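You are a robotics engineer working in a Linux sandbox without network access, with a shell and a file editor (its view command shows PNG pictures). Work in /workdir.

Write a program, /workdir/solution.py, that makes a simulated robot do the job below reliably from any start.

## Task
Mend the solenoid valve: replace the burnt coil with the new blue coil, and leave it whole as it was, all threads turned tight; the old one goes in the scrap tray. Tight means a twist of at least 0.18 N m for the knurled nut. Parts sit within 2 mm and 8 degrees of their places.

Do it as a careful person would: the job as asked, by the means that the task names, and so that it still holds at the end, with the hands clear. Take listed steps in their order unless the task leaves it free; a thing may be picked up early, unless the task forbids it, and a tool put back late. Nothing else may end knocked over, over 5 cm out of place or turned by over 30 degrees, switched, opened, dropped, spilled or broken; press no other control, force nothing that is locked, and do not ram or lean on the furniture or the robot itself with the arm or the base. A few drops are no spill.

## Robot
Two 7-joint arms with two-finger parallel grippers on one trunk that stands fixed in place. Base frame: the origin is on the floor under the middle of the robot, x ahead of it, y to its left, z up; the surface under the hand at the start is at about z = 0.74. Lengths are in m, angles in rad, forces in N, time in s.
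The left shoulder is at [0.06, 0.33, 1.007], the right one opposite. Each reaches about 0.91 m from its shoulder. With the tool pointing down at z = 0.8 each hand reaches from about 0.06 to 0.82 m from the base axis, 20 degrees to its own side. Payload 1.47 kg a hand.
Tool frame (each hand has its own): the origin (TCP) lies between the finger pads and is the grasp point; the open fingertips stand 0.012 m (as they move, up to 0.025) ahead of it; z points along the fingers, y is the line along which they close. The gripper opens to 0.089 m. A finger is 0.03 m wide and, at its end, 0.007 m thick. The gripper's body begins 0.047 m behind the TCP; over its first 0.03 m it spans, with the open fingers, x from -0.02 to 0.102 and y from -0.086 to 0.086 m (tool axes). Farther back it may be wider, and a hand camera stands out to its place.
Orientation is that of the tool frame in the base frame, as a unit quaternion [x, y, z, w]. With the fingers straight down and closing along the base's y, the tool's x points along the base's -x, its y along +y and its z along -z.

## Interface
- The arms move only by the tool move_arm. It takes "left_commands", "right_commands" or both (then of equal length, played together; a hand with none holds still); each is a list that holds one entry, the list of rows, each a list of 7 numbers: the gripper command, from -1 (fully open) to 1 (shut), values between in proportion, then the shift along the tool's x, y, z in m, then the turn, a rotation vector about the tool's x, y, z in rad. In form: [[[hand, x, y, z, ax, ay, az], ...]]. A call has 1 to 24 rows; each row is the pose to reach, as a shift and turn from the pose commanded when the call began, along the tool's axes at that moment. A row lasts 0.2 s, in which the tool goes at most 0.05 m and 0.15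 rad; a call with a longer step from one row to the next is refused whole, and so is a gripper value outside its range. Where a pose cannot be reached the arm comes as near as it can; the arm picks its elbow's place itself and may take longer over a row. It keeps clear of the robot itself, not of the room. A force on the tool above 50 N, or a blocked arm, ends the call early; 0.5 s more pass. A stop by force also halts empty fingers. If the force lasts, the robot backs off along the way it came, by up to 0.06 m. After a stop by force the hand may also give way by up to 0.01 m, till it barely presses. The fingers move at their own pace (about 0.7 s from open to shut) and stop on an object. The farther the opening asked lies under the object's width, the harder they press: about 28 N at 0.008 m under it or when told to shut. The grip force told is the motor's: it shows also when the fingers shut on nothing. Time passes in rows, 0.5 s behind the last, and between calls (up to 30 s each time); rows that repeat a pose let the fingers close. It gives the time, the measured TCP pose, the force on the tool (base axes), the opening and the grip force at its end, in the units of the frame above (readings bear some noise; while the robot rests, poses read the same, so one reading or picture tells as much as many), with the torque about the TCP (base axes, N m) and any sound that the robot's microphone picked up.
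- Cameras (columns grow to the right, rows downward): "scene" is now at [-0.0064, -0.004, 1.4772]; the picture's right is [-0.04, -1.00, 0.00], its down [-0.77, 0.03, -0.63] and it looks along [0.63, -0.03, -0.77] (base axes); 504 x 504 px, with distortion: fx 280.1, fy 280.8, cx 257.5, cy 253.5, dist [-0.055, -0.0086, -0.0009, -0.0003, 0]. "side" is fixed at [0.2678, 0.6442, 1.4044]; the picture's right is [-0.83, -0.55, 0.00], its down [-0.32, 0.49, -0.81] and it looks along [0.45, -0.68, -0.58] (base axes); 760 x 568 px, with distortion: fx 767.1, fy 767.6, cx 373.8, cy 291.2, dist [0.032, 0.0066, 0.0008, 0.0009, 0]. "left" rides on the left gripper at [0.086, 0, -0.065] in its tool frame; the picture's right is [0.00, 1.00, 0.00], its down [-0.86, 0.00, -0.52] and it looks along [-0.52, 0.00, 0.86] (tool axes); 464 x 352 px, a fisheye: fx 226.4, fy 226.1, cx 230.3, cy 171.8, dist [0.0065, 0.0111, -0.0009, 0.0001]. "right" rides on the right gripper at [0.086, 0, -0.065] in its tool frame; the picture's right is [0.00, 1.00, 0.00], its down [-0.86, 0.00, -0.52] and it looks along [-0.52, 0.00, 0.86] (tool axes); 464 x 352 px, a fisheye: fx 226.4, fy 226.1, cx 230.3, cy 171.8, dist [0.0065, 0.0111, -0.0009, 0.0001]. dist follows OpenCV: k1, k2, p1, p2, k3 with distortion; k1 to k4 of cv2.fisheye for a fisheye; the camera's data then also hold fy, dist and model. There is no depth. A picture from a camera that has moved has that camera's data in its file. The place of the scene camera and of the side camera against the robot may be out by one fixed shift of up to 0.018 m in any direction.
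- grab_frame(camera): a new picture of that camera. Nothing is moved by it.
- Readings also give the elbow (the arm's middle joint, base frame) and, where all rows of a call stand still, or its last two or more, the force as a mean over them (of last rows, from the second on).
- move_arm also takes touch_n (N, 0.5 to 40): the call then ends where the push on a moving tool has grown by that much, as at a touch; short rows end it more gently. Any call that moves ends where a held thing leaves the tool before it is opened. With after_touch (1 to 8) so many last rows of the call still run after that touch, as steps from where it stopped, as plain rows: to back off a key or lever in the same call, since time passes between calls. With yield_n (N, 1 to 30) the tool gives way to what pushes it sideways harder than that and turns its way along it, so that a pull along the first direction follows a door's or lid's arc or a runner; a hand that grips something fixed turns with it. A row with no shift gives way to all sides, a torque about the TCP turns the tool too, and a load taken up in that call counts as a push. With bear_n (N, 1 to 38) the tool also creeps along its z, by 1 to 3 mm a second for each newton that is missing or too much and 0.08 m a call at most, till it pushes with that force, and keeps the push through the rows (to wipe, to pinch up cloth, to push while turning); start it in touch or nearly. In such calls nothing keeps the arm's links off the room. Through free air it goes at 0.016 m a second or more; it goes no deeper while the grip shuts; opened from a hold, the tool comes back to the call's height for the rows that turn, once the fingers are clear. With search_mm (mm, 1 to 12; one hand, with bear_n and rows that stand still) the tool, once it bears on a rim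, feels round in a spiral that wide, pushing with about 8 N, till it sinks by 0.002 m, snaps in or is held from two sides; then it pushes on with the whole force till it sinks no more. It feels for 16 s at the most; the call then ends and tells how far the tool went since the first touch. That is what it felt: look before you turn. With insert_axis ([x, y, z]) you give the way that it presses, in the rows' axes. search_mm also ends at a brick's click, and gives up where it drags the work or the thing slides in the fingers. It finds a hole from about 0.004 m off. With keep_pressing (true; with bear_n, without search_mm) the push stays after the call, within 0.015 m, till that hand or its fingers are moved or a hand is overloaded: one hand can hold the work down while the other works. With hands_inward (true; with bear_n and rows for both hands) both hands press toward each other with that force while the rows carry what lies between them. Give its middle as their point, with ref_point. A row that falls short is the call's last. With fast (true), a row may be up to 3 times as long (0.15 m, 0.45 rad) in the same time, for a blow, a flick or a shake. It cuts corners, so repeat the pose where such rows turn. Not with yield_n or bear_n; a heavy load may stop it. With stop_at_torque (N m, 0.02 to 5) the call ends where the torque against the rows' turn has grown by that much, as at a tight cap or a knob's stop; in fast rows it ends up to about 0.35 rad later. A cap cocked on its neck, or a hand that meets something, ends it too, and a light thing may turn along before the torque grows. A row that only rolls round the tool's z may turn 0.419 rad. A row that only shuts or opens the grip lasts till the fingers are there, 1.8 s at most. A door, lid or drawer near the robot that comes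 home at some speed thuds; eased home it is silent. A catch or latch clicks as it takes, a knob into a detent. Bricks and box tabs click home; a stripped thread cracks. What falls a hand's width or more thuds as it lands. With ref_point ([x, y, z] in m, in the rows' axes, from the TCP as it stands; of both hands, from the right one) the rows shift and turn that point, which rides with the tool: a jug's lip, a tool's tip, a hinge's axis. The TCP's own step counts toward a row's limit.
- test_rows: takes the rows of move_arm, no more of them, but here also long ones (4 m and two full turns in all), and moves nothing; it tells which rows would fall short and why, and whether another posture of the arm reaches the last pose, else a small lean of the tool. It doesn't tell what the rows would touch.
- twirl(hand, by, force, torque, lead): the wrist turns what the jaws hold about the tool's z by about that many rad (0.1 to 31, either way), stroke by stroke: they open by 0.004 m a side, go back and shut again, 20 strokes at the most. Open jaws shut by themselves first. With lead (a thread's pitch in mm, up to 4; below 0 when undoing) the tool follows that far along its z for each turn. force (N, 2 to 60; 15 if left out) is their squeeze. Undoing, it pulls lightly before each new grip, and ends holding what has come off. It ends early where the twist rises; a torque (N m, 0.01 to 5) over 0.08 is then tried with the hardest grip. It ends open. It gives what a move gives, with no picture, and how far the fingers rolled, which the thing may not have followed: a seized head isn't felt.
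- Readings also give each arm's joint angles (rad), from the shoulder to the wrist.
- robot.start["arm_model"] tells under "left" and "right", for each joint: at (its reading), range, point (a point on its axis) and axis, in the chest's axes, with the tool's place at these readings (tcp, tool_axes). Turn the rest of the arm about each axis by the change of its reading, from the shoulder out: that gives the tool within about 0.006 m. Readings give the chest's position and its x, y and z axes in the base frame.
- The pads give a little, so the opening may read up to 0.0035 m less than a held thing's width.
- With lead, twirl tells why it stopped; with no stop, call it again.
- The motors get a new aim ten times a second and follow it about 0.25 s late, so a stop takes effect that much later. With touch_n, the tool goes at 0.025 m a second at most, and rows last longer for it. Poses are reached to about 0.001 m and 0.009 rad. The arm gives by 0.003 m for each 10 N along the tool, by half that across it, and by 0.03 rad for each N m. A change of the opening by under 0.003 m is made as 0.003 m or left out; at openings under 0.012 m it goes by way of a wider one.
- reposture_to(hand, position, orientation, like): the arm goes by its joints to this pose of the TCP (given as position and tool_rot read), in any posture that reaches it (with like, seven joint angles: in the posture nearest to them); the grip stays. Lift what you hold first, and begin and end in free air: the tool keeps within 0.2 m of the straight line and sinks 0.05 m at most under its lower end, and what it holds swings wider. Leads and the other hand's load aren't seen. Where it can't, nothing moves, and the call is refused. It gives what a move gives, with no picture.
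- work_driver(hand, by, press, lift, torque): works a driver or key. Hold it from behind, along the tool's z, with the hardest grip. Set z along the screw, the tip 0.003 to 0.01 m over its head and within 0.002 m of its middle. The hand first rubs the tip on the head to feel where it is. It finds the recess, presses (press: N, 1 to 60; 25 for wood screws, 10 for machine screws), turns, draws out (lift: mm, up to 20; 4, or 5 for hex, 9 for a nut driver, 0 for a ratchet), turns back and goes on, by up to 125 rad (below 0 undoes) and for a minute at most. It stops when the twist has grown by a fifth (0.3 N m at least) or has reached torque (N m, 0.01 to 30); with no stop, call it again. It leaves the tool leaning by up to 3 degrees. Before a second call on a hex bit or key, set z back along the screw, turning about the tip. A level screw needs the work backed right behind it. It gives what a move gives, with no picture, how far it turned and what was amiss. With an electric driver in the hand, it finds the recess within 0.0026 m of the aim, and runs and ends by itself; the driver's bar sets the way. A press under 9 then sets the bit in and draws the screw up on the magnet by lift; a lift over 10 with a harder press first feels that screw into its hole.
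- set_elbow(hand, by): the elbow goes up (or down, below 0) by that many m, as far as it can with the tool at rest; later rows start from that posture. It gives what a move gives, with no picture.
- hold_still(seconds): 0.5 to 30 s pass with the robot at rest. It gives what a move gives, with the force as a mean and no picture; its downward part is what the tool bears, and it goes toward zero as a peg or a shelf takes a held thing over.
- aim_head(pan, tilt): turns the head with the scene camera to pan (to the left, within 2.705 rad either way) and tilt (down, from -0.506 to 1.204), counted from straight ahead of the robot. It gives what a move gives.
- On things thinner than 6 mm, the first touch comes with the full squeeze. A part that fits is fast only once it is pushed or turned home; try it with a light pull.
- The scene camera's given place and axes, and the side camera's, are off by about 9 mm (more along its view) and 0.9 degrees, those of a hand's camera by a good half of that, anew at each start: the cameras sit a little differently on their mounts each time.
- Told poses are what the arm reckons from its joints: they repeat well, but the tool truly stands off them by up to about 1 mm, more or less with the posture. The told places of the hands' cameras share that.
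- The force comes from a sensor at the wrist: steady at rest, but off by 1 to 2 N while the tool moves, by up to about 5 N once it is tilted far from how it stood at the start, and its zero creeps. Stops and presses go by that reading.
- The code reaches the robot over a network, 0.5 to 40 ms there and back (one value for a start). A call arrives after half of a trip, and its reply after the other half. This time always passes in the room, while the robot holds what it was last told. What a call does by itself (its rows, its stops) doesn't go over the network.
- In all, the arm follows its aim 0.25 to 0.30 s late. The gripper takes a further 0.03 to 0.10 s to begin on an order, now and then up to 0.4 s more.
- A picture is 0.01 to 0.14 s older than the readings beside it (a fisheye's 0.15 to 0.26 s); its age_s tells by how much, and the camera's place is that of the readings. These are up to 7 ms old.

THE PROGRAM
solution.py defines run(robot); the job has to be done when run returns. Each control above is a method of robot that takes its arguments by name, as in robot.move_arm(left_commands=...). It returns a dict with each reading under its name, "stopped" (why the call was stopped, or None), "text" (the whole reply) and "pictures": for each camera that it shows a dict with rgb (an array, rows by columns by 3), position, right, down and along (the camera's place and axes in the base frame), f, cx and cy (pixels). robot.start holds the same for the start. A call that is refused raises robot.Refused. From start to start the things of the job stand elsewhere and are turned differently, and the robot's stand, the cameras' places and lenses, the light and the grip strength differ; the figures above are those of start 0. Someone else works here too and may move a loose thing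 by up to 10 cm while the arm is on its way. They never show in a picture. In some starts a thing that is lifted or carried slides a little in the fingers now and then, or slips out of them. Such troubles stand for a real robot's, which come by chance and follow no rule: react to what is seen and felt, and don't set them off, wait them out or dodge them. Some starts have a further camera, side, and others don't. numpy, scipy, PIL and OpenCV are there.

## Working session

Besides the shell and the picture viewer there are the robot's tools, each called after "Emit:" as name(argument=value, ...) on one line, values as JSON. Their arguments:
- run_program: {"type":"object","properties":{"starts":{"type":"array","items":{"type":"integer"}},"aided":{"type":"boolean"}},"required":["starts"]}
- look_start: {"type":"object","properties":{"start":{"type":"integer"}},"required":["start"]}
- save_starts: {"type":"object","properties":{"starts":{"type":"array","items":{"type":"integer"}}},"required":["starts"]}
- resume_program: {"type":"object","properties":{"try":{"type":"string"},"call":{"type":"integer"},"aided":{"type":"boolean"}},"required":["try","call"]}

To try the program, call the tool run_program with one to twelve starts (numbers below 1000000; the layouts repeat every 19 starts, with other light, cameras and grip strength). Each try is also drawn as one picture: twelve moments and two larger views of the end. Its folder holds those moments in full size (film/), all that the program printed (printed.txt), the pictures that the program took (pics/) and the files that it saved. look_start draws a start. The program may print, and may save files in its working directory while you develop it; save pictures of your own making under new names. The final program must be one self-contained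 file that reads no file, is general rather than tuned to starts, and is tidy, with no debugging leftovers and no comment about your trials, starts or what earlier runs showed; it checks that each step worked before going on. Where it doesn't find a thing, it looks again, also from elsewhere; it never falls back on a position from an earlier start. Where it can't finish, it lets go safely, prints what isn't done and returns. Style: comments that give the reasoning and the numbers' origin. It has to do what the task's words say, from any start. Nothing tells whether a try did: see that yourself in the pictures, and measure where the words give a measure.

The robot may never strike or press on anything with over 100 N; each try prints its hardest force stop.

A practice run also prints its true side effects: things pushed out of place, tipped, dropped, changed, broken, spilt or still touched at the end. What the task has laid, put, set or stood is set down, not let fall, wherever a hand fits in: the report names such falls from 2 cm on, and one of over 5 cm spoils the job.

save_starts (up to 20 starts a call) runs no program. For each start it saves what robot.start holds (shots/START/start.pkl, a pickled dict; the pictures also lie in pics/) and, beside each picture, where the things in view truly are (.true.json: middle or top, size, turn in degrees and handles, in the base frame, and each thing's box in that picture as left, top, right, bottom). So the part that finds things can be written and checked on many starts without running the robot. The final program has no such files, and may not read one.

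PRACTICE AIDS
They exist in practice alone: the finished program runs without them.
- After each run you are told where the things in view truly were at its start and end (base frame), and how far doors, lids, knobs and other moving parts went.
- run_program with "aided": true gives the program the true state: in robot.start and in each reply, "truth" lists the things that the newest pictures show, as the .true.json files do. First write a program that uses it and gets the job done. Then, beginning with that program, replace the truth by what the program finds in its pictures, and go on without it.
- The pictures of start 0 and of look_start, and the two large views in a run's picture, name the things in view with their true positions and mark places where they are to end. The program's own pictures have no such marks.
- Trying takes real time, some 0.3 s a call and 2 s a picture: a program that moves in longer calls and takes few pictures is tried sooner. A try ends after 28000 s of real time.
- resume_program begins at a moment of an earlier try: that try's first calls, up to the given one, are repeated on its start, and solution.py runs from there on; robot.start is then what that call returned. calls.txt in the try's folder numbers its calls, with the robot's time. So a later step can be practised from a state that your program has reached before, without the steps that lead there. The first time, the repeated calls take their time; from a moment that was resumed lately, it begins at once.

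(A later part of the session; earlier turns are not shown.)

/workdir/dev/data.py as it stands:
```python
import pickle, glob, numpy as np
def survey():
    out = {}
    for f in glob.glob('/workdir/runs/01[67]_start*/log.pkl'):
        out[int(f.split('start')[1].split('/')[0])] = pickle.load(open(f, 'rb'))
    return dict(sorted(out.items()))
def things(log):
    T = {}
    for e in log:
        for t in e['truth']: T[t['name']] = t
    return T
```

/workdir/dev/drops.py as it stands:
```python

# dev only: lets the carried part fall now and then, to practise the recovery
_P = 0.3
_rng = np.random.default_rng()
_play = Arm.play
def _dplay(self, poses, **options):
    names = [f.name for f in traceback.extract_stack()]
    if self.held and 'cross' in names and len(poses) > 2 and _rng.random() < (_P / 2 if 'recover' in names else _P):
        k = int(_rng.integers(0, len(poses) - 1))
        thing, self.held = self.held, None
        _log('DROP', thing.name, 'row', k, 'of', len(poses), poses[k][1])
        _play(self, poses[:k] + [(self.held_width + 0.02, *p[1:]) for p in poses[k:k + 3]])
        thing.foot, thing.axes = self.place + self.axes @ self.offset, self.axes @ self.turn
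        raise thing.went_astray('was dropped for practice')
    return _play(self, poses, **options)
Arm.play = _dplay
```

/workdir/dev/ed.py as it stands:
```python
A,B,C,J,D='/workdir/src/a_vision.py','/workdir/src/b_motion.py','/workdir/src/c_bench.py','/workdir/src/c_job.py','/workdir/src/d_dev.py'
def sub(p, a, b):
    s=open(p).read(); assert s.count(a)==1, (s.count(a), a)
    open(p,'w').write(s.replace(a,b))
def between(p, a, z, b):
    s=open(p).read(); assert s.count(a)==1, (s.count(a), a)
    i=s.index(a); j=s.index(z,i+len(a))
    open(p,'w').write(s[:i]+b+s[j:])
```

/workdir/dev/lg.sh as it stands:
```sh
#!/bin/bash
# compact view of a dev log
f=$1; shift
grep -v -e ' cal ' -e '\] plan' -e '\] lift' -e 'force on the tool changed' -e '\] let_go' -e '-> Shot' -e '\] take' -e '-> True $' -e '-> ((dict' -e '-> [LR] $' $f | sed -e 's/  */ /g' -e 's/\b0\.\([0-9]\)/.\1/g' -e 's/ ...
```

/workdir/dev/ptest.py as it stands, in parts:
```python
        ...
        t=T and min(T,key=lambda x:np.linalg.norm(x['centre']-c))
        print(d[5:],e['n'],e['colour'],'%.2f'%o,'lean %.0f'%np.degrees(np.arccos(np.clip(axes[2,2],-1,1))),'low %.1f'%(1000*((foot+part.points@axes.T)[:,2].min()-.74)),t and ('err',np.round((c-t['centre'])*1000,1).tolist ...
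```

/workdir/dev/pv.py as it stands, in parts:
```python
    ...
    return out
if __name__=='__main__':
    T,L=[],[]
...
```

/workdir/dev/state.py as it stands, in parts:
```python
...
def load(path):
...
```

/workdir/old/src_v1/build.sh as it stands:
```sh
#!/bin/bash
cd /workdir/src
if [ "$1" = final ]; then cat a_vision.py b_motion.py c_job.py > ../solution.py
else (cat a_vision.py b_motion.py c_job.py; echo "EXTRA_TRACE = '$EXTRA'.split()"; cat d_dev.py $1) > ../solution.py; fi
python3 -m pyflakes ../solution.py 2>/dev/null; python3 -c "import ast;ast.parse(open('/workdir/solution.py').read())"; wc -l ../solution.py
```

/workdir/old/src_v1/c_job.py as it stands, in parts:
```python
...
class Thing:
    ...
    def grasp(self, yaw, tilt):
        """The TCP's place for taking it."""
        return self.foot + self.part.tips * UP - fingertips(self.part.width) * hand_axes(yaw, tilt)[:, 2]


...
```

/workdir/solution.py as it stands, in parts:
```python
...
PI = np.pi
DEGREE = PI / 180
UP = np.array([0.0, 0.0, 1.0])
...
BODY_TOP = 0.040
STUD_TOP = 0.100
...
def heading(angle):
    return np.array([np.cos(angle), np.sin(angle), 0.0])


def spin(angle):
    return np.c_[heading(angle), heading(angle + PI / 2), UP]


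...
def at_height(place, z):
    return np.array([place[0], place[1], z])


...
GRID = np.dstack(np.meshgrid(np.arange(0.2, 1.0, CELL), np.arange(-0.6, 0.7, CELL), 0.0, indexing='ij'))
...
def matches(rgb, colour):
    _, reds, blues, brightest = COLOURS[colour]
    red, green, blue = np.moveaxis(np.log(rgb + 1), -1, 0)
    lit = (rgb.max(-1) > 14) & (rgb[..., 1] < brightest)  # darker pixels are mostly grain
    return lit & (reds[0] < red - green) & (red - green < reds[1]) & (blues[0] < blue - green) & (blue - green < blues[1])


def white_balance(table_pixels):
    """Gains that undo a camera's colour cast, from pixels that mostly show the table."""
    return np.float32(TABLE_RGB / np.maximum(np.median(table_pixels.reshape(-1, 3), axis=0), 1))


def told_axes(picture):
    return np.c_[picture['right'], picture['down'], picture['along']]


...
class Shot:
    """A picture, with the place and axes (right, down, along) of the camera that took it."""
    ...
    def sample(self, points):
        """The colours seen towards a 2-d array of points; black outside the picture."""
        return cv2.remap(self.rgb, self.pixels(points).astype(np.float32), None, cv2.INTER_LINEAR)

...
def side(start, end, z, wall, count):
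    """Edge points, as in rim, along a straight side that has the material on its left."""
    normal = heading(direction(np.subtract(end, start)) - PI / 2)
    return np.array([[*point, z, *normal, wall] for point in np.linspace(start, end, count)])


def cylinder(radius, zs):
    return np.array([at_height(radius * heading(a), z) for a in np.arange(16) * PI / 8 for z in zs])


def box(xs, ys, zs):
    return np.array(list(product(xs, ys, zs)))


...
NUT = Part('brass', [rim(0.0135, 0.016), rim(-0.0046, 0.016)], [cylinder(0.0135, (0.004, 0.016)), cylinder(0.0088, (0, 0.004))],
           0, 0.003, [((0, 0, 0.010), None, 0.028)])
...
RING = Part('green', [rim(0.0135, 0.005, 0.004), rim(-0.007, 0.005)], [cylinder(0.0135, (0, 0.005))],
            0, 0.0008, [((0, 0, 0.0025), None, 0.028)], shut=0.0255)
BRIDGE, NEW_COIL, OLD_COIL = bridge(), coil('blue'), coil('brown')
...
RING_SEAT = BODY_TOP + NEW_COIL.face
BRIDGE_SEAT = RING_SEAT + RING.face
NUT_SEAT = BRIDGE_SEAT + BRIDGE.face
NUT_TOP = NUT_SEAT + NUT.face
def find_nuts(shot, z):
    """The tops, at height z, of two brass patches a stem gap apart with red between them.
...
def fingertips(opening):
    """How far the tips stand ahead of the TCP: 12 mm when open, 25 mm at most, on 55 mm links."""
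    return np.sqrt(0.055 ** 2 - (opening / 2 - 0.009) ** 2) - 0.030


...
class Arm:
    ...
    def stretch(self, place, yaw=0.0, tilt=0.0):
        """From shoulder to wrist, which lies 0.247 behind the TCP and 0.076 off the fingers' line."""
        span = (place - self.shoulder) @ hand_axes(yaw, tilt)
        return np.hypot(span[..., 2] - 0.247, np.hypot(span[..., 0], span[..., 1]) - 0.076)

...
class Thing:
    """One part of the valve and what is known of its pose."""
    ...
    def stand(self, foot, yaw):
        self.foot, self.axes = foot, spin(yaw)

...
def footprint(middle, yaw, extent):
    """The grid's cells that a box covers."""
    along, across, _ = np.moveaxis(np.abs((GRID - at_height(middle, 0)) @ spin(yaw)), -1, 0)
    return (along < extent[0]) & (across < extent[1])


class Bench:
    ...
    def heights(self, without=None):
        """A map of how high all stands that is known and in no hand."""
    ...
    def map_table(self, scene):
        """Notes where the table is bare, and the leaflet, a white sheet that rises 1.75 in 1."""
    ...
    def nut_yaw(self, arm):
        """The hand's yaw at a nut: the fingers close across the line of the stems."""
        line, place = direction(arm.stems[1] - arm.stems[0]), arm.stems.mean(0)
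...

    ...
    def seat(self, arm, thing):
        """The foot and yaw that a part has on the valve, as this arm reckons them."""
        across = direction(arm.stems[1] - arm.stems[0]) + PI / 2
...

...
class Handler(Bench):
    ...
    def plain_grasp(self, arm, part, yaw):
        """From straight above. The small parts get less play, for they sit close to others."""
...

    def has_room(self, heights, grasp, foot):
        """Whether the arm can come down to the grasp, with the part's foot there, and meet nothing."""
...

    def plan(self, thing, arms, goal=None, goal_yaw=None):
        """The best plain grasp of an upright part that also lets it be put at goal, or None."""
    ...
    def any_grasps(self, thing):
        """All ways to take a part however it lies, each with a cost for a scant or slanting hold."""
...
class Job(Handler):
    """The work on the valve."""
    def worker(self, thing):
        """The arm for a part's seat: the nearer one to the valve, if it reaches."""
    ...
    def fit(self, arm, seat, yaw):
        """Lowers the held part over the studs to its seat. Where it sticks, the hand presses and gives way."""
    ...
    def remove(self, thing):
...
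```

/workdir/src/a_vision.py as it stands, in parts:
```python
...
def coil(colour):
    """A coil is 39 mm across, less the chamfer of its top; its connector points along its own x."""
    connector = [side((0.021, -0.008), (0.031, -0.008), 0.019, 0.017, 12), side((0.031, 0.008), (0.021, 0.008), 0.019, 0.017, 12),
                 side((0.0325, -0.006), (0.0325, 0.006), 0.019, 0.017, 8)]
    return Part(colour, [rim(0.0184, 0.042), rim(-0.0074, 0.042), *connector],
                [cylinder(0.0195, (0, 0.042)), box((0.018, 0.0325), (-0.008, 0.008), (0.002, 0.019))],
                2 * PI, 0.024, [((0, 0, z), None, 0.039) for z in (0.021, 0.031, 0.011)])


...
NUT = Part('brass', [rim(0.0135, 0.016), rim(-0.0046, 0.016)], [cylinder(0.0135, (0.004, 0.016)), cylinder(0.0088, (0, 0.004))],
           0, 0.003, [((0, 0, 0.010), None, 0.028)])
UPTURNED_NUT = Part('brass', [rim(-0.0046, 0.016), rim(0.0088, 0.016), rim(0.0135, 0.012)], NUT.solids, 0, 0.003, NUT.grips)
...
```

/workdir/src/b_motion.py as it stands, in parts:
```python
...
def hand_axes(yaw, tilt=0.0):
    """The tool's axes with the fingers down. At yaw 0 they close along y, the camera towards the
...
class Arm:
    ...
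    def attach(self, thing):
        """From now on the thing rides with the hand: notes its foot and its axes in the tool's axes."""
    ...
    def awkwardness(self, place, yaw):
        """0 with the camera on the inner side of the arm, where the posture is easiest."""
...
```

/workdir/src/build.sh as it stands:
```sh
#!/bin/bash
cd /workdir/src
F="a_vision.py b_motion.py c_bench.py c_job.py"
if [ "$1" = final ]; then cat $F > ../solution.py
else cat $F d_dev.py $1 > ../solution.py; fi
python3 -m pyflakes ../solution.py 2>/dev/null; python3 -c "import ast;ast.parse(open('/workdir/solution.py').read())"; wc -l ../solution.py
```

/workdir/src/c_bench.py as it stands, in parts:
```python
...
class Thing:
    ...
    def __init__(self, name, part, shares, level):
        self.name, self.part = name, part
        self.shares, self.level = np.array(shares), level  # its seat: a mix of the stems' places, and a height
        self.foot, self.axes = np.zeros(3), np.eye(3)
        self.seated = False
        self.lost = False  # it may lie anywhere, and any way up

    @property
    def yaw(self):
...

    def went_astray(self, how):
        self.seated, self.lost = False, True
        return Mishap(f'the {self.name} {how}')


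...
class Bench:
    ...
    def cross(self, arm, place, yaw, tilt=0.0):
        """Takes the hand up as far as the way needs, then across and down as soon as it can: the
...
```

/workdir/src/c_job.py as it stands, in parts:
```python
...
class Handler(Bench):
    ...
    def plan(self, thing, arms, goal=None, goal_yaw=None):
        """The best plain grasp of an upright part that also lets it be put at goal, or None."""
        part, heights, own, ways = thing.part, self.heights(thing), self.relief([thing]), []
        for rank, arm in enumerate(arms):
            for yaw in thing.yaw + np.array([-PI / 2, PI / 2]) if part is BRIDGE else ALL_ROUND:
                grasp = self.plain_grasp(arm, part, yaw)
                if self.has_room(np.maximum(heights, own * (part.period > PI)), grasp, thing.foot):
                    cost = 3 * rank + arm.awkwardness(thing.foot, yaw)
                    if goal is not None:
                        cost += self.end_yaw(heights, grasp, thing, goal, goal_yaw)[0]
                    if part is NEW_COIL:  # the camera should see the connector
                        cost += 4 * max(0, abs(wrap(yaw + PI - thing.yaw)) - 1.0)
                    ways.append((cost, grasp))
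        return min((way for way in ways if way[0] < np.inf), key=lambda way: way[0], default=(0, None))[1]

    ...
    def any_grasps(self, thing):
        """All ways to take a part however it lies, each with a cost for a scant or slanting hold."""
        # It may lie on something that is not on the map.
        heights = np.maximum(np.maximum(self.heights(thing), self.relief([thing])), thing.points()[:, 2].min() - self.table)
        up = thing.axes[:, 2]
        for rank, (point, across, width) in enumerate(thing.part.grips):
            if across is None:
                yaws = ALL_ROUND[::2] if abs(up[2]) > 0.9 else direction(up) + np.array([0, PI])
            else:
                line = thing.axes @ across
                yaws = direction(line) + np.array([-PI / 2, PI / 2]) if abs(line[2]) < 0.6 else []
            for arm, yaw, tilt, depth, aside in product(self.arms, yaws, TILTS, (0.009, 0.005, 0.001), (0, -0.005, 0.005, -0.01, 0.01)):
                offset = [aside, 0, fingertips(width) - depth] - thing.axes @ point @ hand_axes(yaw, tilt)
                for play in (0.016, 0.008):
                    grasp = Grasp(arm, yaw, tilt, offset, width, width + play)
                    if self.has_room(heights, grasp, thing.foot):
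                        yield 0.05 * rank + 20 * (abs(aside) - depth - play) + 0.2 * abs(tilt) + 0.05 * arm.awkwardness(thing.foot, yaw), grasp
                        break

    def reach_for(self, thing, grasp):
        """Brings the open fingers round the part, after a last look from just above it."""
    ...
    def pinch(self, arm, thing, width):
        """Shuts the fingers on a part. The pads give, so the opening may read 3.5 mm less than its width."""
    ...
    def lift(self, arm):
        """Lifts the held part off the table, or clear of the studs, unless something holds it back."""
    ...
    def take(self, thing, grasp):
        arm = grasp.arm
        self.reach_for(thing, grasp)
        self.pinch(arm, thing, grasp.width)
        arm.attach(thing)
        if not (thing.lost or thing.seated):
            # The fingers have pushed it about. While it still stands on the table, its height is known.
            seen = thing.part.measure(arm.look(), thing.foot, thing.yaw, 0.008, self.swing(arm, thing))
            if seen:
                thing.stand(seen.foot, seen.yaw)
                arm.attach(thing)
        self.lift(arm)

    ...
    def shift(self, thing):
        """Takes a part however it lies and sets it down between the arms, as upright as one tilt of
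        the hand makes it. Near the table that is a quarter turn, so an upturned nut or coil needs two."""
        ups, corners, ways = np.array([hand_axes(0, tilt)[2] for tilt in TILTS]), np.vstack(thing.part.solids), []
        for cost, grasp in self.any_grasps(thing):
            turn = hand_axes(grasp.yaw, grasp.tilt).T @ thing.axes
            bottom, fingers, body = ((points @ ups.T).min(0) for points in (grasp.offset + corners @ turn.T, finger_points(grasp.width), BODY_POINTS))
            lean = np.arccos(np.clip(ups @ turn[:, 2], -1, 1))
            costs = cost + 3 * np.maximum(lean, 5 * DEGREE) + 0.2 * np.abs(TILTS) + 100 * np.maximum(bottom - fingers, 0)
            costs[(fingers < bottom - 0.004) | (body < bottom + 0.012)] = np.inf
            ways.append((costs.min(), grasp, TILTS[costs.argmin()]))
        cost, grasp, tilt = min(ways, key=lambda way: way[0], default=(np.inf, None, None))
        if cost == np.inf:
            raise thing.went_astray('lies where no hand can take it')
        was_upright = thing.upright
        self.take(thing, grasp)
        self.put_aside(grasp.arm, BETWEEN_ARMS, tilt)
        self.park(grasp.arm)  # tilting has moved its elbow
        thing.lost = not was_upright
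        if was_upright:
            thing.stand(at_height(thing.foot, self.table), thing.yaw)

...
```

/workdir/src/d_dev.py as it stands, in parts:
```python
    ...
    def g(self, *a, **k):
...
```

View /tmp/s1.png

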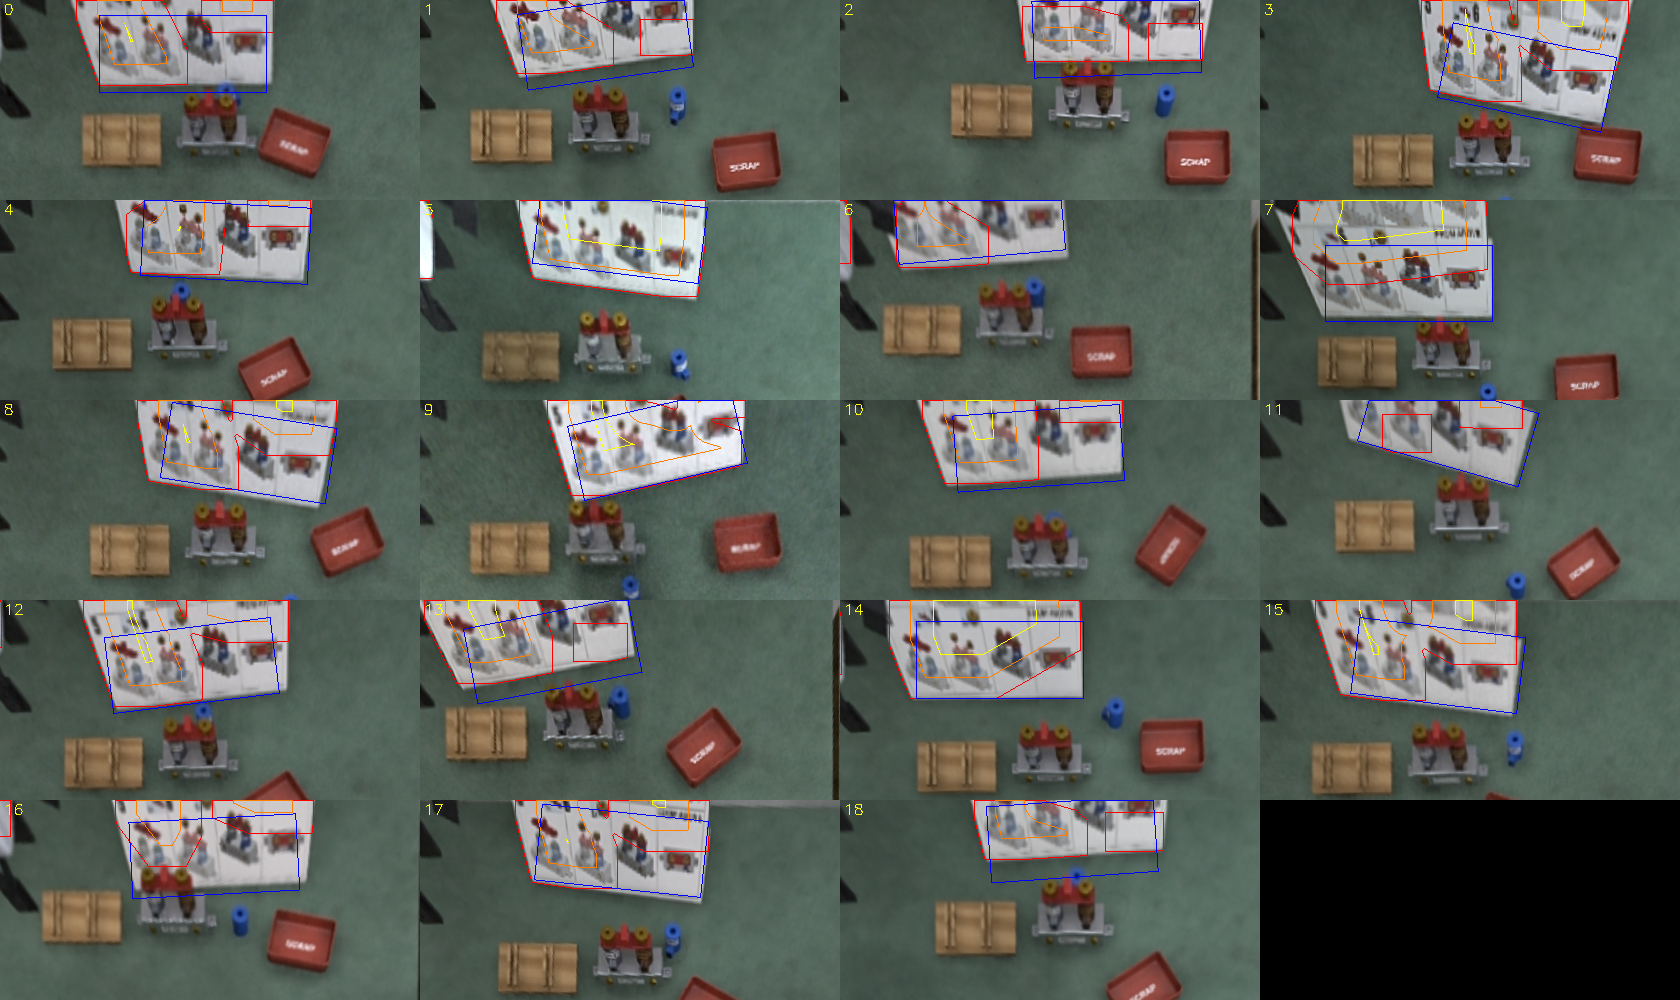

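```bash
cd /workdir; PYTHONPATH=dev python3 - <<'EOF'
from ed import *
between(C, '    def map_table(self, scene):', '    def learn_camera', '''    def map_table(self, scene):
        """Notes where the table is bare, and where the leaflet stands: a white sheet that leans back
        from a foot line 0.42 long, with bare table in front of that line and at its ends."""
        rgb = scene.sample(GRID + self.table * UP)
        white = rgb.min(-1) > 125
        self.bare = matches(rgb, 'table') & ~white
        middle, fits = GRID[GRID.shape[0] // 2, GRID.shape[1] // 2], []
        for yaw in np.arange(-30, 31) * DEGREE:
            sheet = footprint(middle + 0.015 * heading(yaw), yaw, (0.015, 0.21))
            border = footprint(middle, yaw, (0.03, 0.24)) & ~sheet
            score = sum(cv2.filter2D(np.float32(seen), -1, np.float32(band) / band.sum(), borderType=cv2.BORDER_CONSTANT)
                        for seen, band in ((white, sheet), (self.bare, border)))
            fits.append((score.max(), yaw, GRID[np.unravel_index(score.argmax(), score.shape)]))
        score, yaw, foot = max(fits, key=lambda fit: fit[0])
        # It rises 1.75 in 1 to 0.27. The margins are for the head camera's error.
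        depth, aside, _ = np.moveaxis((GRID - foot) @ spin(yaw), -1, 0)
        self.leaflet = np.clip(1.75 * (depth + 0.008), 0, 0.28) * (np.abs(aside) < 0.22 + 0.2 * depth) * (score > 1.4)
        self.dbg = score

''')
between(B, '@lru_cache\ndef finger_points', 'class Arm:', '''@lru_cache
def finger_points(opening):
    """Points, in the tool's axes, of the fingers and their links."""
    tip, inner = fingertips(opening), opening / 2
    profile = [(inner, tip), (inner + 0.007, tip), (inner, tip - 0.012), (inner + 0.013, tip - 0.012), (inner, tip - 0.025),
               *((y, tip - 0.04) for y in inner + np.linspace(0.015, 0.035, 4)), (inner + 0.043, tip - 0.055), (inner + 0.05, tip - 0.07)]
    return np.array([(x, y * sign, z) for x in np.linspace(-0.015, 0.015, 5) for y, z in profile for sign in (-1, 1)])


def shell(*spans):
    """Points on the faces of a box, close enough that no stud or rim gets between them."""
    points = box(*(np.linspace(low, high, int((high - low) / 0.012) + 2) for low, high in spans))
    return points[np.any(np.isclose(points, points.min(0)) | np.isclose(points, points.max(0)), axis=1)]


# The rest of the hand, measured on pictures of it: body, camera with its bracket, the box on its back, wrist.
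BODY_POINTS = np.vstack([shell((-0.034, 0.034), (-0.055, 0.055), (-0.14, -0.047)), shell((0.034, 0.108), (-0.02, 0.02), (-0.12, -0.05)),
                         shell((-0.062, -0.034), (-0.02, 0.02), (-0.13, -0.078)), cylinder(0.055, np.linspace(-0.15, -0.28, 6))])


''')
EOF
src/build.sh final; cat > dev/fake.py <<'EOF'
import sys,pickle,glob; sys.path.insert(0,'/workdir'); sys.path.insert(0,'/workdir/dev')
from solution import *
from data import *
class R:
    def __init__(s): s.start=pickle.load(open(sorted(glob.glob('/workdir/shots/*/start.pkl'))[0],'rb'))
def job(log):
    j=Job(R()); T=things(log)
    p=log[0]['pic']; pose=p['position'],told_axes(p)
    sh=Shot(p,white_balance(Shot(p,1,*pose).sample(GRID[40:200,120:400]+.74*UP)),*pose)
    b=np.array(T['clamp bridge']['centre']); j.middle=at_height(b,.74)
    seen=find_nuts(sh,.74+NUT_TOP); sh.position+=at_height(j.middle-seen.mean(0),0)
    j.map_table(sh)
    for a in j.arms: a.stems=np.array([[b[0],b[1]-.036,0],[b[0],b[1]+.036,0]])
    j.arms.sort(key=lambda a:a.stretch(j.middle+.108*UP))
    j.facing=PI; burnt,sound=np.eye(2); arm=j.arms[0]
    j.valve = np.max([0.012 * footprint(j.middle, j.facing, (0.015, 0.105)), BODY_TOP * footprint(j.middle + 0.005 * heading(j.facing), j.facing, (0.036, 0.08)), *(STUD_TOP * footprint(stem, 0, (0.007, 0.007)) for stem in arm.stems)], axis=0)
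    j.nuts = [Thing('nut', NUT, shares, NUT_SEAT) for shares in np.eye(2)]
    j.bridge = Thing('bridge', BRIDGE, (0.5, 0.5), BRIDGE_SEAT); j.ring = Thing('seal ring', RING, burnt, RING_SEAT)
    j.old_coil = Thing('burnt coil', OLD_COIL, burnt, BODY_TOP); j.new_coil = Thing('new coil', NEW_COIL, burnt, BODY_TOP)
    j.things = [*j.nuts, j.bridge, j.ring, j.old_coil, Thing('other coil', OLD_COIL, sound, BODY_TOP), Thing('other ring', RING, sound, RING_SEAT)]
    for t in j.things: t.stand(*j.seat(arm,t)); t.seated=True
    t=T['scrap tray']; j.tray=np.array(t['centre']),np.radians(t['yaw'])
    t=T['blue coil']; yaw=np.radians(t['yaw']-90); j.new_coil.stand(at_height(t['centre']-.0065*heading(yaw),.74),yaw); j.things.append(j.new_coil)
    return j,sh,T
EOF
cat > dev/leaf.py <<'EOF'
from fake import *; from sheet import sheet
import time
TT=[];L=[]; print(len(BODY_POINTS))
for s,log in survey().items():
    t0=time.time(); b,sh,T=job(log); t1=time.time()-t0
    im=np.clip(sh.sample(GRID+.74*UP),0,255).astype(np.uint8)
    for h,c in ((0.001,(255,0,0)),(0.1,(255,128,0))):
        cv2.drawContours(im,cv2.findContours((b.leaflet>h).astype(np.uint8),cv2.RETR_LIST,cv2.CHAIN_APPROX_NONE)[0],-1,c,1)
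    t=T['valve leaflet']
    fp=footprint(t['centre'],np.radians(t['yaw']),(.21,.0965))
    cv2.drawContours(im,cv2.findContours(fp.astype(np.uint8),cv2.RETR_LIST,cv2.CHAIN_APPROX_NONE)[0],-1,(0,0,255),1)
    TT.append(np.ascontiguousarray(im[::-1,::-1][:200,20:440])); L.append(f'{s} {b.dbg:.2f}')
    out=[]
    arm=b.worker(b.nuts[0])
    for n in b.nuts:
        a=b.worker(n); out.append(''.join('+-'[not b.has_room(b.heights(n),b.plain_grasp(a,NUT,b.nut_yaw(a)+d)._replace(),n.foot+.001*UP)] for d in (-.7,0,.7)))
    def f(g): return g and f'{g.arm.side[0]}{np.degrees(g.yaw):.0f}'
    for n in b.nuts: b.things.remove(n)
    out.append(f(b.plan(b.bridge,[b.worker(b.bridge)]))); b.things.remove(b.bridge)
    out.append(f(b.plan(b.ring,[b.worker(b.ring)]))); b.things.remove(b.ring)
    out.append(f(b.plan(b.old_coil,b.arms,at_height(b.tray[0],.744)))); b.things.remove(b.old_coil)
    a=b.worker(b.new_coil); g=b.plan(b.new_coil,[a],*b.seat(a,b.new_coil)); out.append(f(g))
    if not g: t0=time.time(); out+=[len(list(b.any_grasps(b.new_coil))), '%.1f'%(time.time()-t0)]
    print(s,'%.1fs'%t1,out)
sheet(TT,4,'/tmp/s1.png',labels=L)
EOF
cd dev; python3 leaf.py
```

```text
1451 ../solution.py
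760
0 1.8s ['-+-', '-+-', 'l180', 'l60', 'l60', 'l150']
1 1.8s ['-+-', '-+-', 'l180', 'l75', 'l75', None, 1682, '2.5']
2 1.7s ['-+-', '-+-', 'l180', 'r300', 'r300', 'r105']
3 1.7s ['-+-', '-+-', 'l180', 'l60', 'r300', 'l15']
4 1.8s ['-+-', '-+-', 'l180', 'l75', 'l75', 'l300']
5 1.8s ['-+-', '-+-', 'l180', 'l75', 'l75', 'l75']
6 1.9s ['-+-', '-+-', 'l180', 'l75', 'l75', None, 494, '2.4']
7 1.6s ['-+-', '-+-', 'l180', 'l75', 'l75', 'l255']
8 1.7s ['-+-', '-+-', 'l180', 'l60', 'r300', 'l45']
9 1.7s ['-+-', '-+-', 'l180', 'l75', None, 'l60']
10 1.7s ['-+-', '-+-', 'l180', 'l60', 'r315', 'l150']
11 1.7s ['-+-', '-+-', 'l180', 'l75', 'l75', 'l240']
12 1.7s ['-+-', '-+-', 'l180', 'l75', 'l75', 'l75']
13 1.6s ['-+-', '-+-', 'l180', 'l75', 'l75', 'l285']
14 1.6s ['-+-', '-+-', 'l180', 'l60', 'r315', None, 2050, '2.4']
15 1.6s ['-+-', '-+-', 'l180', 'l75', 'l75', 'l45']
16 1.7s ['-+-', '-+-', 'l180', 'l75', 'l75', 'l225']
17 1.6s ['-+-', '-+-', 'l180', 'l60', 'l60', 'l45']
18 1.6s ['-+-', '-+-', 'l180', 'l60', 'l60', None, 938, '2.4']
```

View /tmp/s1.png

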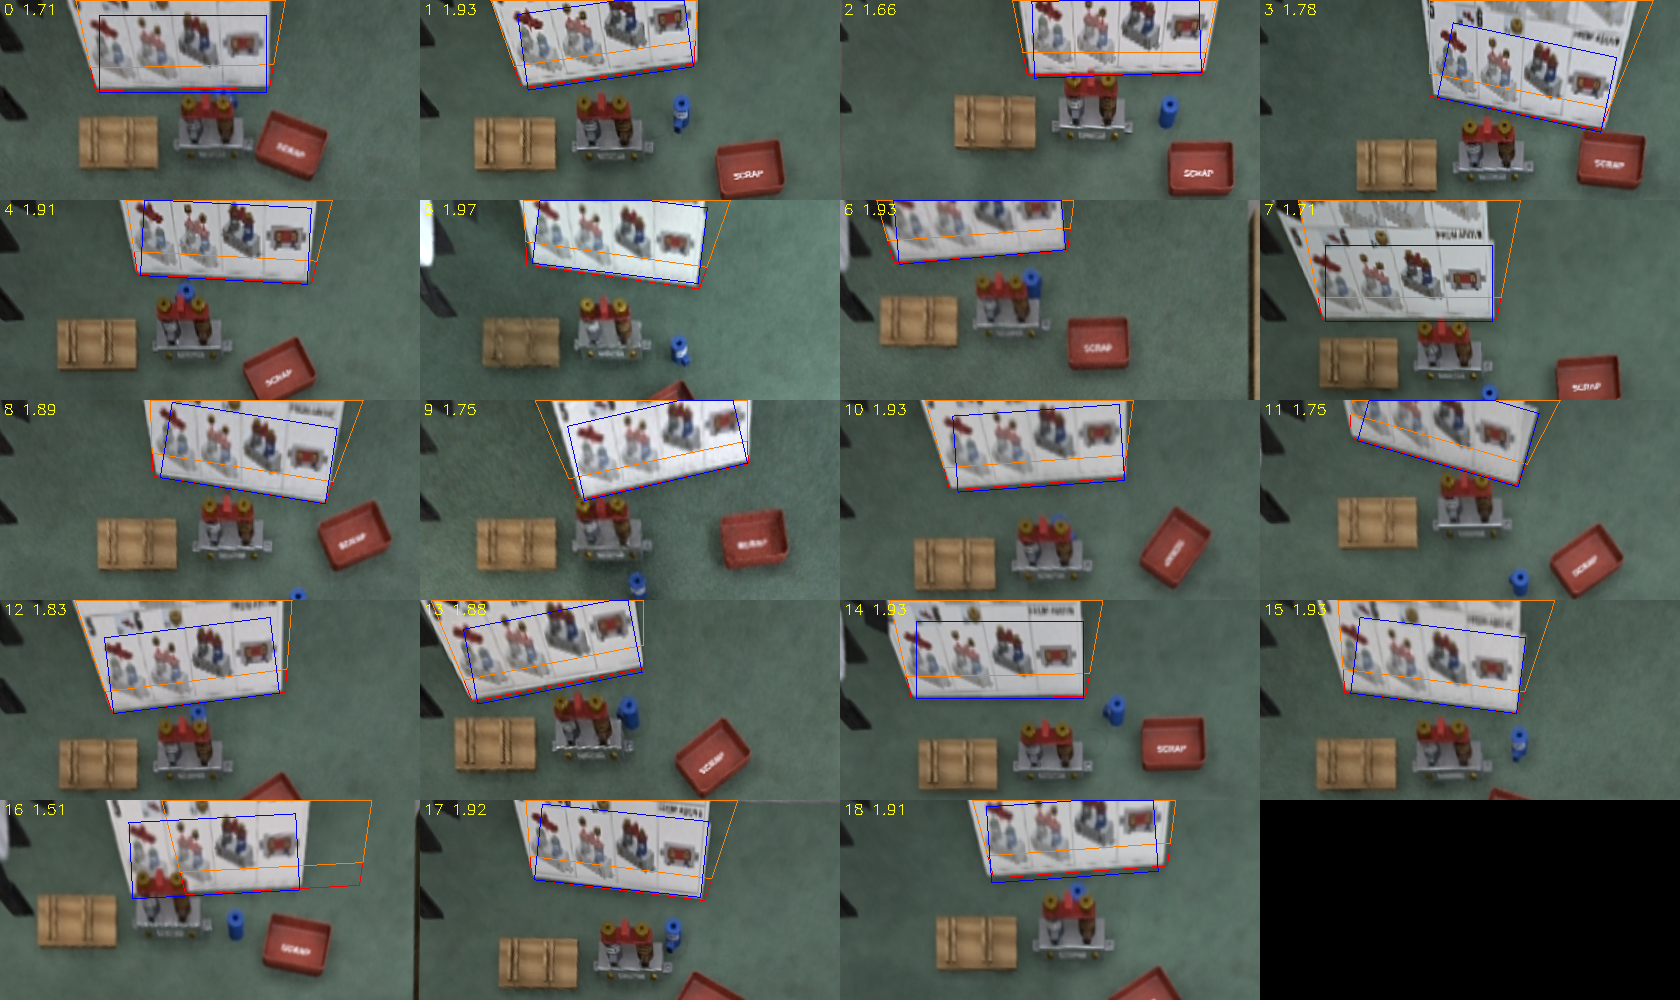

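```bash
cd /workdir; PYTHONPATH=dev python3 - <<'EOF'
from ed import *
sub(C, '''        middle, fits = GRID[GRID.shape[0] // 2, GRID.shape[1] // 2], []
''', '''        whiteness = np.float32(white) - self.bare  # 0 where something hides both
        middle, fits = GRID[GRID.shape[0] // 2, GRID.shape[1] // 2], []
''')
between(C, "            score = sum(cv2.filter2D", "            fits.append", '''            score = cv2.filter2D(whiteness, -1, sheet / sheet.sum() - border / border.sum(), borderType=cv2.BORDER_CONSTANT)
''')
sub(C, '(score > 1.4)', '(score > 1)')
EOF
src/build.sh final; cd dev; python3 leaf.py >/dev/null; cd ..; grep -H TIGHT runs/032_start*/dev.txt;  W=200 dev/lg.sh runs/032_start6/dev.txt | grep -v "^m " | grep -B8 -A12 "does not come free"; W=200 dev/lg.sh runs/032_start6/dev.txt | grep -v "^m " | grep -B6 -m1 "no hand"
```

```text
1451 ../solution.py
runs/032_start0/dev.txt:TIGHT turned 13
runs/032_start0/dev.txt:TIGHT turned 12
runs/032_start1/dev.txt:TIGHT turned 5
runs/032_start1/dev.txt:TIGHT turned 10
runs/032_start3/dev.txt:TIGHT turned 9
runs/032_start3/dev.txt:TIGHT turned 12
runs/032_start5/dev.txt:TIGHT turned 6
runs/032_start5/dev.txt:TIGHT turned 10
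[198 t266] set_down L [.51 .25 .7402] 2.2788 .0000
[201 t272] rise .0276 8 -> False [.5094 .25 .7962] F [-.4 .2 0. ] q2 -.065
STEP 4 at call 202
[202 t274] remove_nut nut
[202 t274] reach_for nut (L 1.5724 .0000 [0. 0. .0278] .0280 .0340)
[210 t283] rise -.0226 3 -> False [.6762 .2512 .8595] F [-.6 .6 .3] q2 .012
ATTACH nut [ 0. 0. 27.8] yaw 0 w .0284 f 28.3
[272 t370] rise .0150 12 -> True [.6769 .251 .8656] F [-1.4 0. -.5] q2 -.11
!! Mishap the nut does not come free
[273 t372] back_off
[274 t373] rise .0400 8 -> False [.6769 .2511 .9064] F [-.4 0. 0. ] q2 -.108
[275 t375] recover nut
[275 t375] search nut
[287 t391] blobs nut (Shot Shot Shot Shot) [.6768 .2511 .7402] -> ([.6772 .2517 .8471]) 
pose brass pic 299 [.6772 .2517 .8471] -> .89 [.6769 .2509 .8569] up [ 0. -0. -1.] 1.1s
[299 t406] check_seat L nut
[301 t408] remove_nut nut
[301 t408] reach_for nut (L 1.5724 .0000 [0. 0. .0278] .0280 .0340)
[310 t418] rise -.0226 3 -> False [.677 .251 .863] F [-.4 -.1 -.1] q2 .017
ATTACH nut [ 0. 0. 27.8] yaw 0 w .0284 f 28.1
[372 t500] rise .0150 12 -> False [.6759 .2508 .8863] F [-.5 0. -.5] q2 -.093
[539 t770] rise .0400 8 -> False [.4554 .0034 .8822] F [ .4 .4 -.4] q2 .429
[540 t772] recover new coil
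[540 t772] search new coil
[552 t788] blobs new coil (Shot Shot Shot Shot) [ .4732 -.023 .7402] -> ([ .5364 -.0057 .7646]) 
pose blue pic 564 [ .5364 -.0057 .7646] -> .86 [ .5245 -.0197 .7589] up [.5593 .829 0. ] 1.2s -> FOUND new coil [ .5245 -.0197 .7589] yaw -34 lean 90 ERR [-13.9 -8.3 22.9] dyaw -90 TRUE [.542, -.006, 
[564 t803] shift new coil
!! Mishap the new coil lies where no hand can take it
```

View /tmp/s1.png

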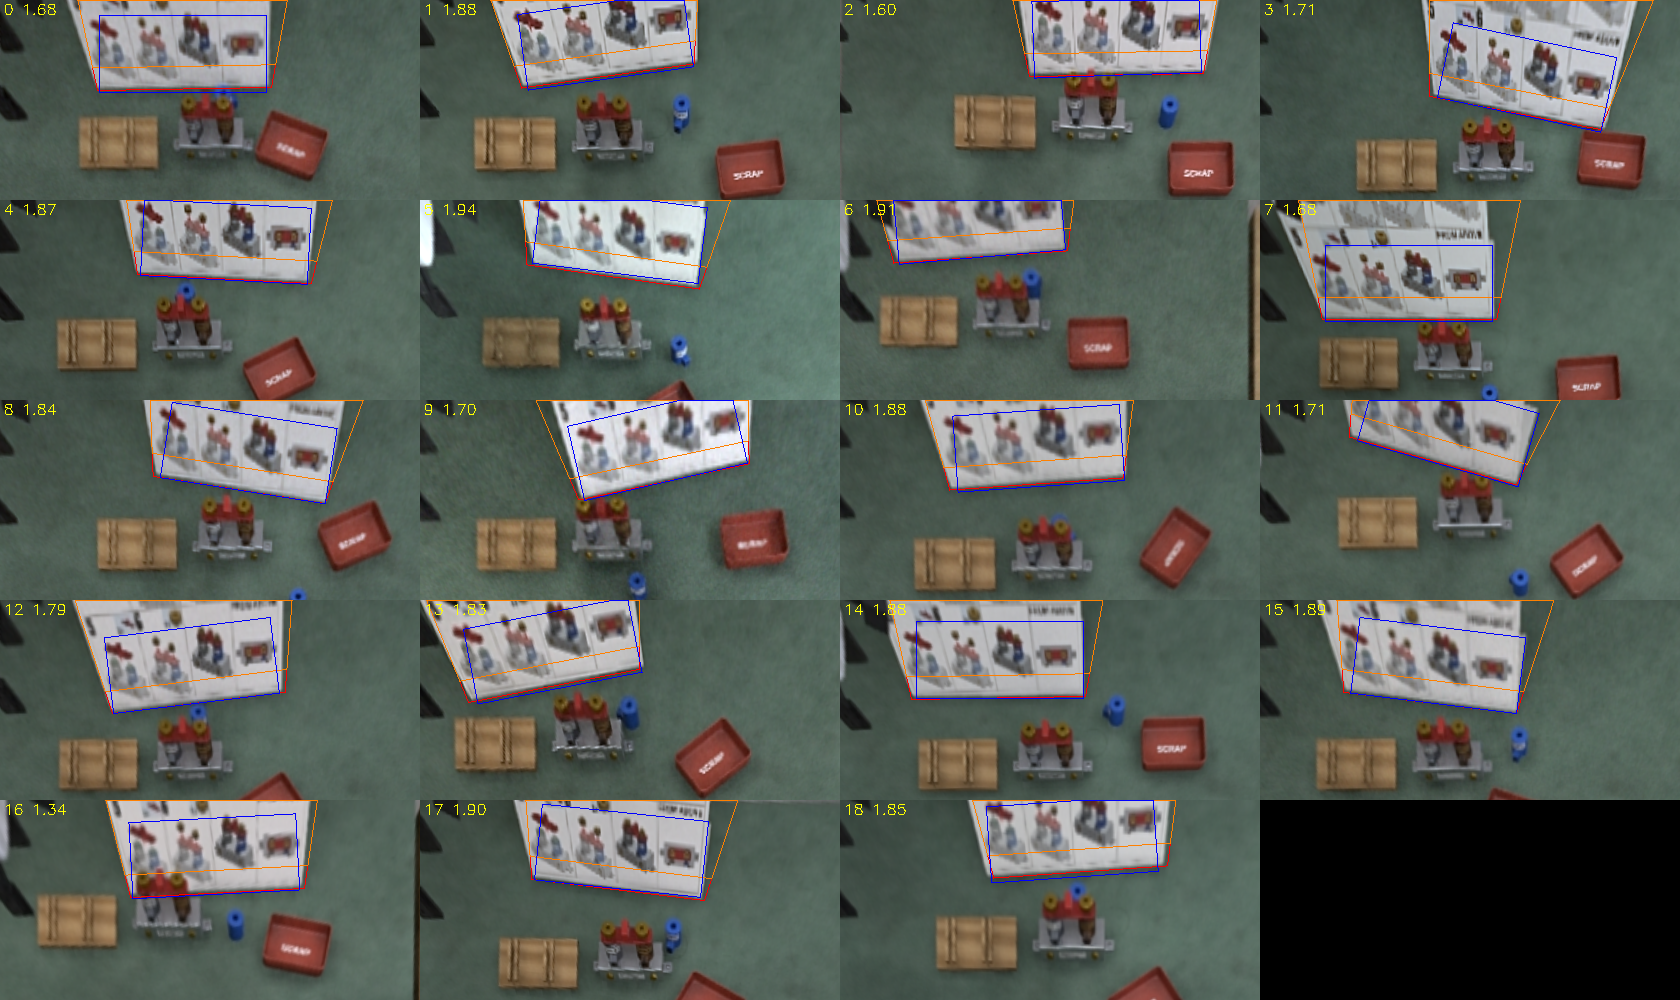

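```bash
cd /workdir; PYTHONPATH=dev python3 - <<'EOF'
from ed import *
sub(C, "        self.dbg = score\n", "")
sub(C, '''        self.lost = False  # it may lie anywhere, and any way up
''', '''        self.lost = False  # it may lie anywhere, and any way up
        self.failed = []  # the hand's axes in each failed try to take it where it is
''')
sub(C, '''    def went_astray(self, how):''', '''    def failures(self, yaw, tilt):
        """How often it was tried in vain with the hand within 25 degrees of this."""
        return sum(np.sum(axes * hand_axes(yaw, tilt)) > 1 + 2 * np.cos(25 * DEGREE) for axes in self.failed)

    def went_astray(self, how):''')
sub(J, "cost = 3 * rank + arm.awkwardness(thing.foot, yaw)", "cost = 3 * rank + arm.awkwardness(thing.foot, yaw) + 3 * thing.failures(yaw, 0)")
sub(J, '''                        yield 0.05 * rank + 20 * (abs(aside) - depth - play) + 0.2 * abs(tilt) + 0.05 * arm.awkwardness(thing.foot, yaw), grasp
''', '''                        effort = 0.2 * abs(tilt) + 0.05 * arm.awkwardness(thing.foot, yaw) + 2 * thing.failures(yaw, tilt)
                        yield 0.05 * rank + 20 * (abs(aside) - depth - play) + effort, grasp
''')
sub(J, '''        arm = grasp.arm
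        self.reach_for(thing, grasp)
        self.pinch(arm, thing, grasp.width)
''', '''        arm = grasp.arm
        thing.failed.append(hand_axes(grasp.yaw, grasp.tilt))
        self.reach_for(thing, grasp)
        self.pinch(arm, thing, grasp.width)
''')
sub(J, '''                arm.attach(thing)
        self.lift(arm)

''', '''                arm.attach(thing)
        self.lift(arm)
        thing.failed.clear()

''')
sub(J, "(body < bottom + 0.012)", "(body < bottom + 0.006)")
sub(A, "[((0, 0, z), None, 0.039) for z in (0.021, 0.031, 0.011)])", "[((0, 0, z), None, 0.039) for z in (0.021, 0.031, 0.011)] + [((0, 0, 0.021), (0, 0, 1), 0.042)])")
sub(A, "0, 0.003, [((0, 0, 0.010), None, 0.028)])", "0, 0.003, [((0, 0, 0.010), None, 0.028), ((0, 0, 0.008), (0, 0, 1), 0.016)])")
sub('/workdir/dev/drops.py', '''        _play(self, poses[:k] + [(self.held_width + 0.02, *p[1:]) for p in poses[k:k + 3]])
''', '''        try: _play(self, poses[:k] + [(self.held_width + 0.02, *p[1:]) for p in poses[k:k + 3]])
        except Mishap: pass
''')
EOF
src/build.sh final; cat > dev/righting.py <<'EOF'
from fake import *
import time
S=survey(); j,sh,T=job(S[6])
class Done(Exception): pass
def take(thing,g): j._g=g
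def put_aside(arm,near,tilt): j._t=tilt; raise Done
j.take,j.put_aside=take,put_aside
def trial(thing,place,axes,label):
    thing.axes=axes; thing.foot=np.zeros(3); p=thing.points(); thing.foot=np.array([*place,.74])-at_height(p.mean(0),p[:,2].min()); thing.seated=False; thing.lost=True
    t0=time.time()
    try: j.shift(thing)
    except Done:
        g=j._g; new=hand_axes(0,j._t)@hand_axes(g.yaw,g.tilt).T@axes
        print(label,g.arm.side[0],'yaw %.0f tilt %.0f -> %.0f'%(g.yaw/DEGREE,g.tilt/DEGREE,j._t/DEGREE),'w',g.width,g.opening,np.round(g.offset*1000),'lean %.0f'%np.degrees(np.arccos(np.clip(new[2,2],-1,1))),'%.1fs'%(time.time()-t0))
    except Mishap as e: print(label,e)
    thing.stand(*j.seat(j.arms[0],thing))
E=lambda *a: Rotation.from_euler('ZYX',a,degrees=True).as_matrix()
if __name__=='__main__':
  j.new_coil.stand(*j.seat(j.arms[0],j.new_coil))
  for name,t in (('coil',j.new_coil),('nut',j.nuts[0]),('bridge',j.bridge)):
    for lab,(p,r) in dict(side=(0,90),sideb=(20,90),up=(0,180),other=(90,0),other2=(-90,0)).items():
        if name=='nut' and lab not in('side','up') or name=='bridge' and lab in ('sideb','other2') or name=='coil' and lab=='other': continue
        for yaw in (0,60,120,200): trial(t,(.45,0.),E(yaw,p,r),f'{name} {lab} {yaw}')
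  up=np.array([.5593,.829,0]); x=heading(-34*DEGREE); trial(j.new_coil,(.538,-.003),np.c_[x,np.cross(up,x),up],'case6')
EOF
cd dev; python3 righting.py
```

```text
1458 ../solution.py
coil side 0 l yaw 90 tilt -30 -> 60 w 0.039 0.055 [-32.   0.  30.] lean 0 0.8s
coil side 60 r yaw -30 tilt 50 -> -40 w 0.039 0.055 [20. -0. 43.] lean 0 0.9s
coil side 120 l yaw 30 tilt 50 -> -40 w 0.039 0.055 [20. -0. 39.] lean 0 0.9s
coil side 200 r yaw 110 tilt 60 -> -30 w 0.039 0.055 [15. -0. 42.] lean 0 0.8s
coil sideb 0 l yaw 90 tilt -30 -> 60 w 0.039 0.055 [-27.   0.  30.] lean 0 0.8s
coil sideb 60 r yaw -30 tilt 50 -> -40 w 0.039 0.055 [20. -0. 39.] lean 0 0.8s
coil sideb 120 l yaw 30 tilt 50 -> -40 w 0.039 0.055 [20. -0. 39.] lean 0 0.8s
coil sideb 200 r yaw 290 tilt -30 -> 60 w 0.039 0.055 [-27.   0.  30.] lean 0 0.8s
coil up 0 r yaw 330 tilt -40 -> 70 w 0.039 0.055 [-13.   0.  -1.] lean 70 3.3s
coil up 60 l yaw 60 tilt -40 -> 70 w 0.039 0.055 [-13.   0.  -1.] lean 70 3.2s
coil up 120 l yaw 90 tilt -40 -> 70 w 0.039 0.055 [-13.   0.  -1.] lean 70 3.2s
coil up 200 r yaw 240 tilt -40 -> 70 w 0.039 0.055 [-13.   0.  -1.] lean 70 3.2s
coil other2 0 r yaw 0 tilt -10 -> 70 w 0.039 0.055 [-31.   0.  20.] lean 10 0.6s
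coil other2 60 l yaw 60 tilt -30 -> 60 w 0.039 0.055 [-18.   0.  25.] lean 0 0.7s
coil other2 120 r yaw -60 tilt 60 -> -30 w 0.039 0.055 [11. -0. 33.] lean 0 0.7s
coil other2 200 l yaw 20 tilt 50 -> -40 w 0.039 0.055 [20.  0. 39.] lean 0 0.6s
nut side 0 l yaw 90 tilt -30 -> 60 w 0.028 0.044 [-14.   0.  29.] lean 0 0.3s
nut side 60 r yaw -30 tilt 50 -> -30 w 0.028 0.044 [ 6. -0. 27.] lean 10 0.4s
nut side 120 l yaw 30 tilt 50 -> -30 w 0.028 0.044 [ 6. -0. 31.] lean 10 0.4s
nut side 200 r yaw 290 tilt -30 -> 60 w 0.028 0.044 [-14.   0.  29.] lean 0 0.3s
nut up 0 l yaw 60 tilt 60 -> -30 w 0.028 0.044 [-1.  0. 19.] lean 90 1.1s
nut up 60 l yaw 60 tilt 60 -> -30 w 0.028 0.044 [-1.  0. 19.] lean 90 1.1s
nut up 120 l yaw 60 tilt 60 -> -30 w 0.028 0.044 [-1.  0. 19.] lean 90 1.1s
nut up 200 l yaw 60 tilt 60 -> -30 w 0.028 0.044 [-1. -0. 19.] lean 90 1.1s
bridge side 0 l yaw 90 tilt -40 -> 50 w 0.014 0.03 [-6.  0. 38.] lean 0 0.5s
bridge side 60 r yaw -30 tilt 50 -> -40 w 0.014 0.03 [15.  0. 36.] lean 0 0.6s
bridge side 120 l yaw 30 tilt 50 -> -40 w 0.014 0.03 [15. -0. 36.] lean 0 0.6s
bridge side 200 r yaw -70 tilt -40 -> 50 w 0.014 0.03 [-6.  0. 38.] lean 0 0.6s
bridge up 0 l yaw -180 tilt -40 -> 90 w 0.034 0.05 [-28.  -0.  36.] lean 50 1.0s
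bridge up 60 l yaw 60 tilt -40 -> 90 w 0.034 0.05 [-28.   0.  36.] lean 50 1.1s
bridge up 120 r yaw -60 tilt -40 -> 90 w 0.034 0.05 [-28.  -0.  36.] lean 50 1.1s
bridge up 200 r yaw 200 tilt -30 -> 90 w 0.034 0.05 [-32.   0.  39.] lean 60 1.0s
bridge other 0 r yaw 0 tilt 50 -> -30 w 0.034 0.05 [-25.  -0.  40.] lean 10 0.5s
bridge other 60 l yaw 60 tilt 90 -> 0 w 0.034 0.05 [-35.  -0.  26.] lean 0 0.5s
bridge other 120 r yaw -60 tilt -30 -> 50 w 0.034 0.05 [15.  0. 47.] lean 10 0.5s
bridge other 200 l yaw 20 tilt -20 -> 60 w 0.034 0.05 [10.  0. 49.] lean 10 0.5s
case6 r yaw 146 tilt 50 -> 0 w 0.042 0.058 [-5. 21. 23.] lean 90 0.8s
```

```bash
cd /workdir; src/build.sh
```

```text
1620 ../solution.py
```

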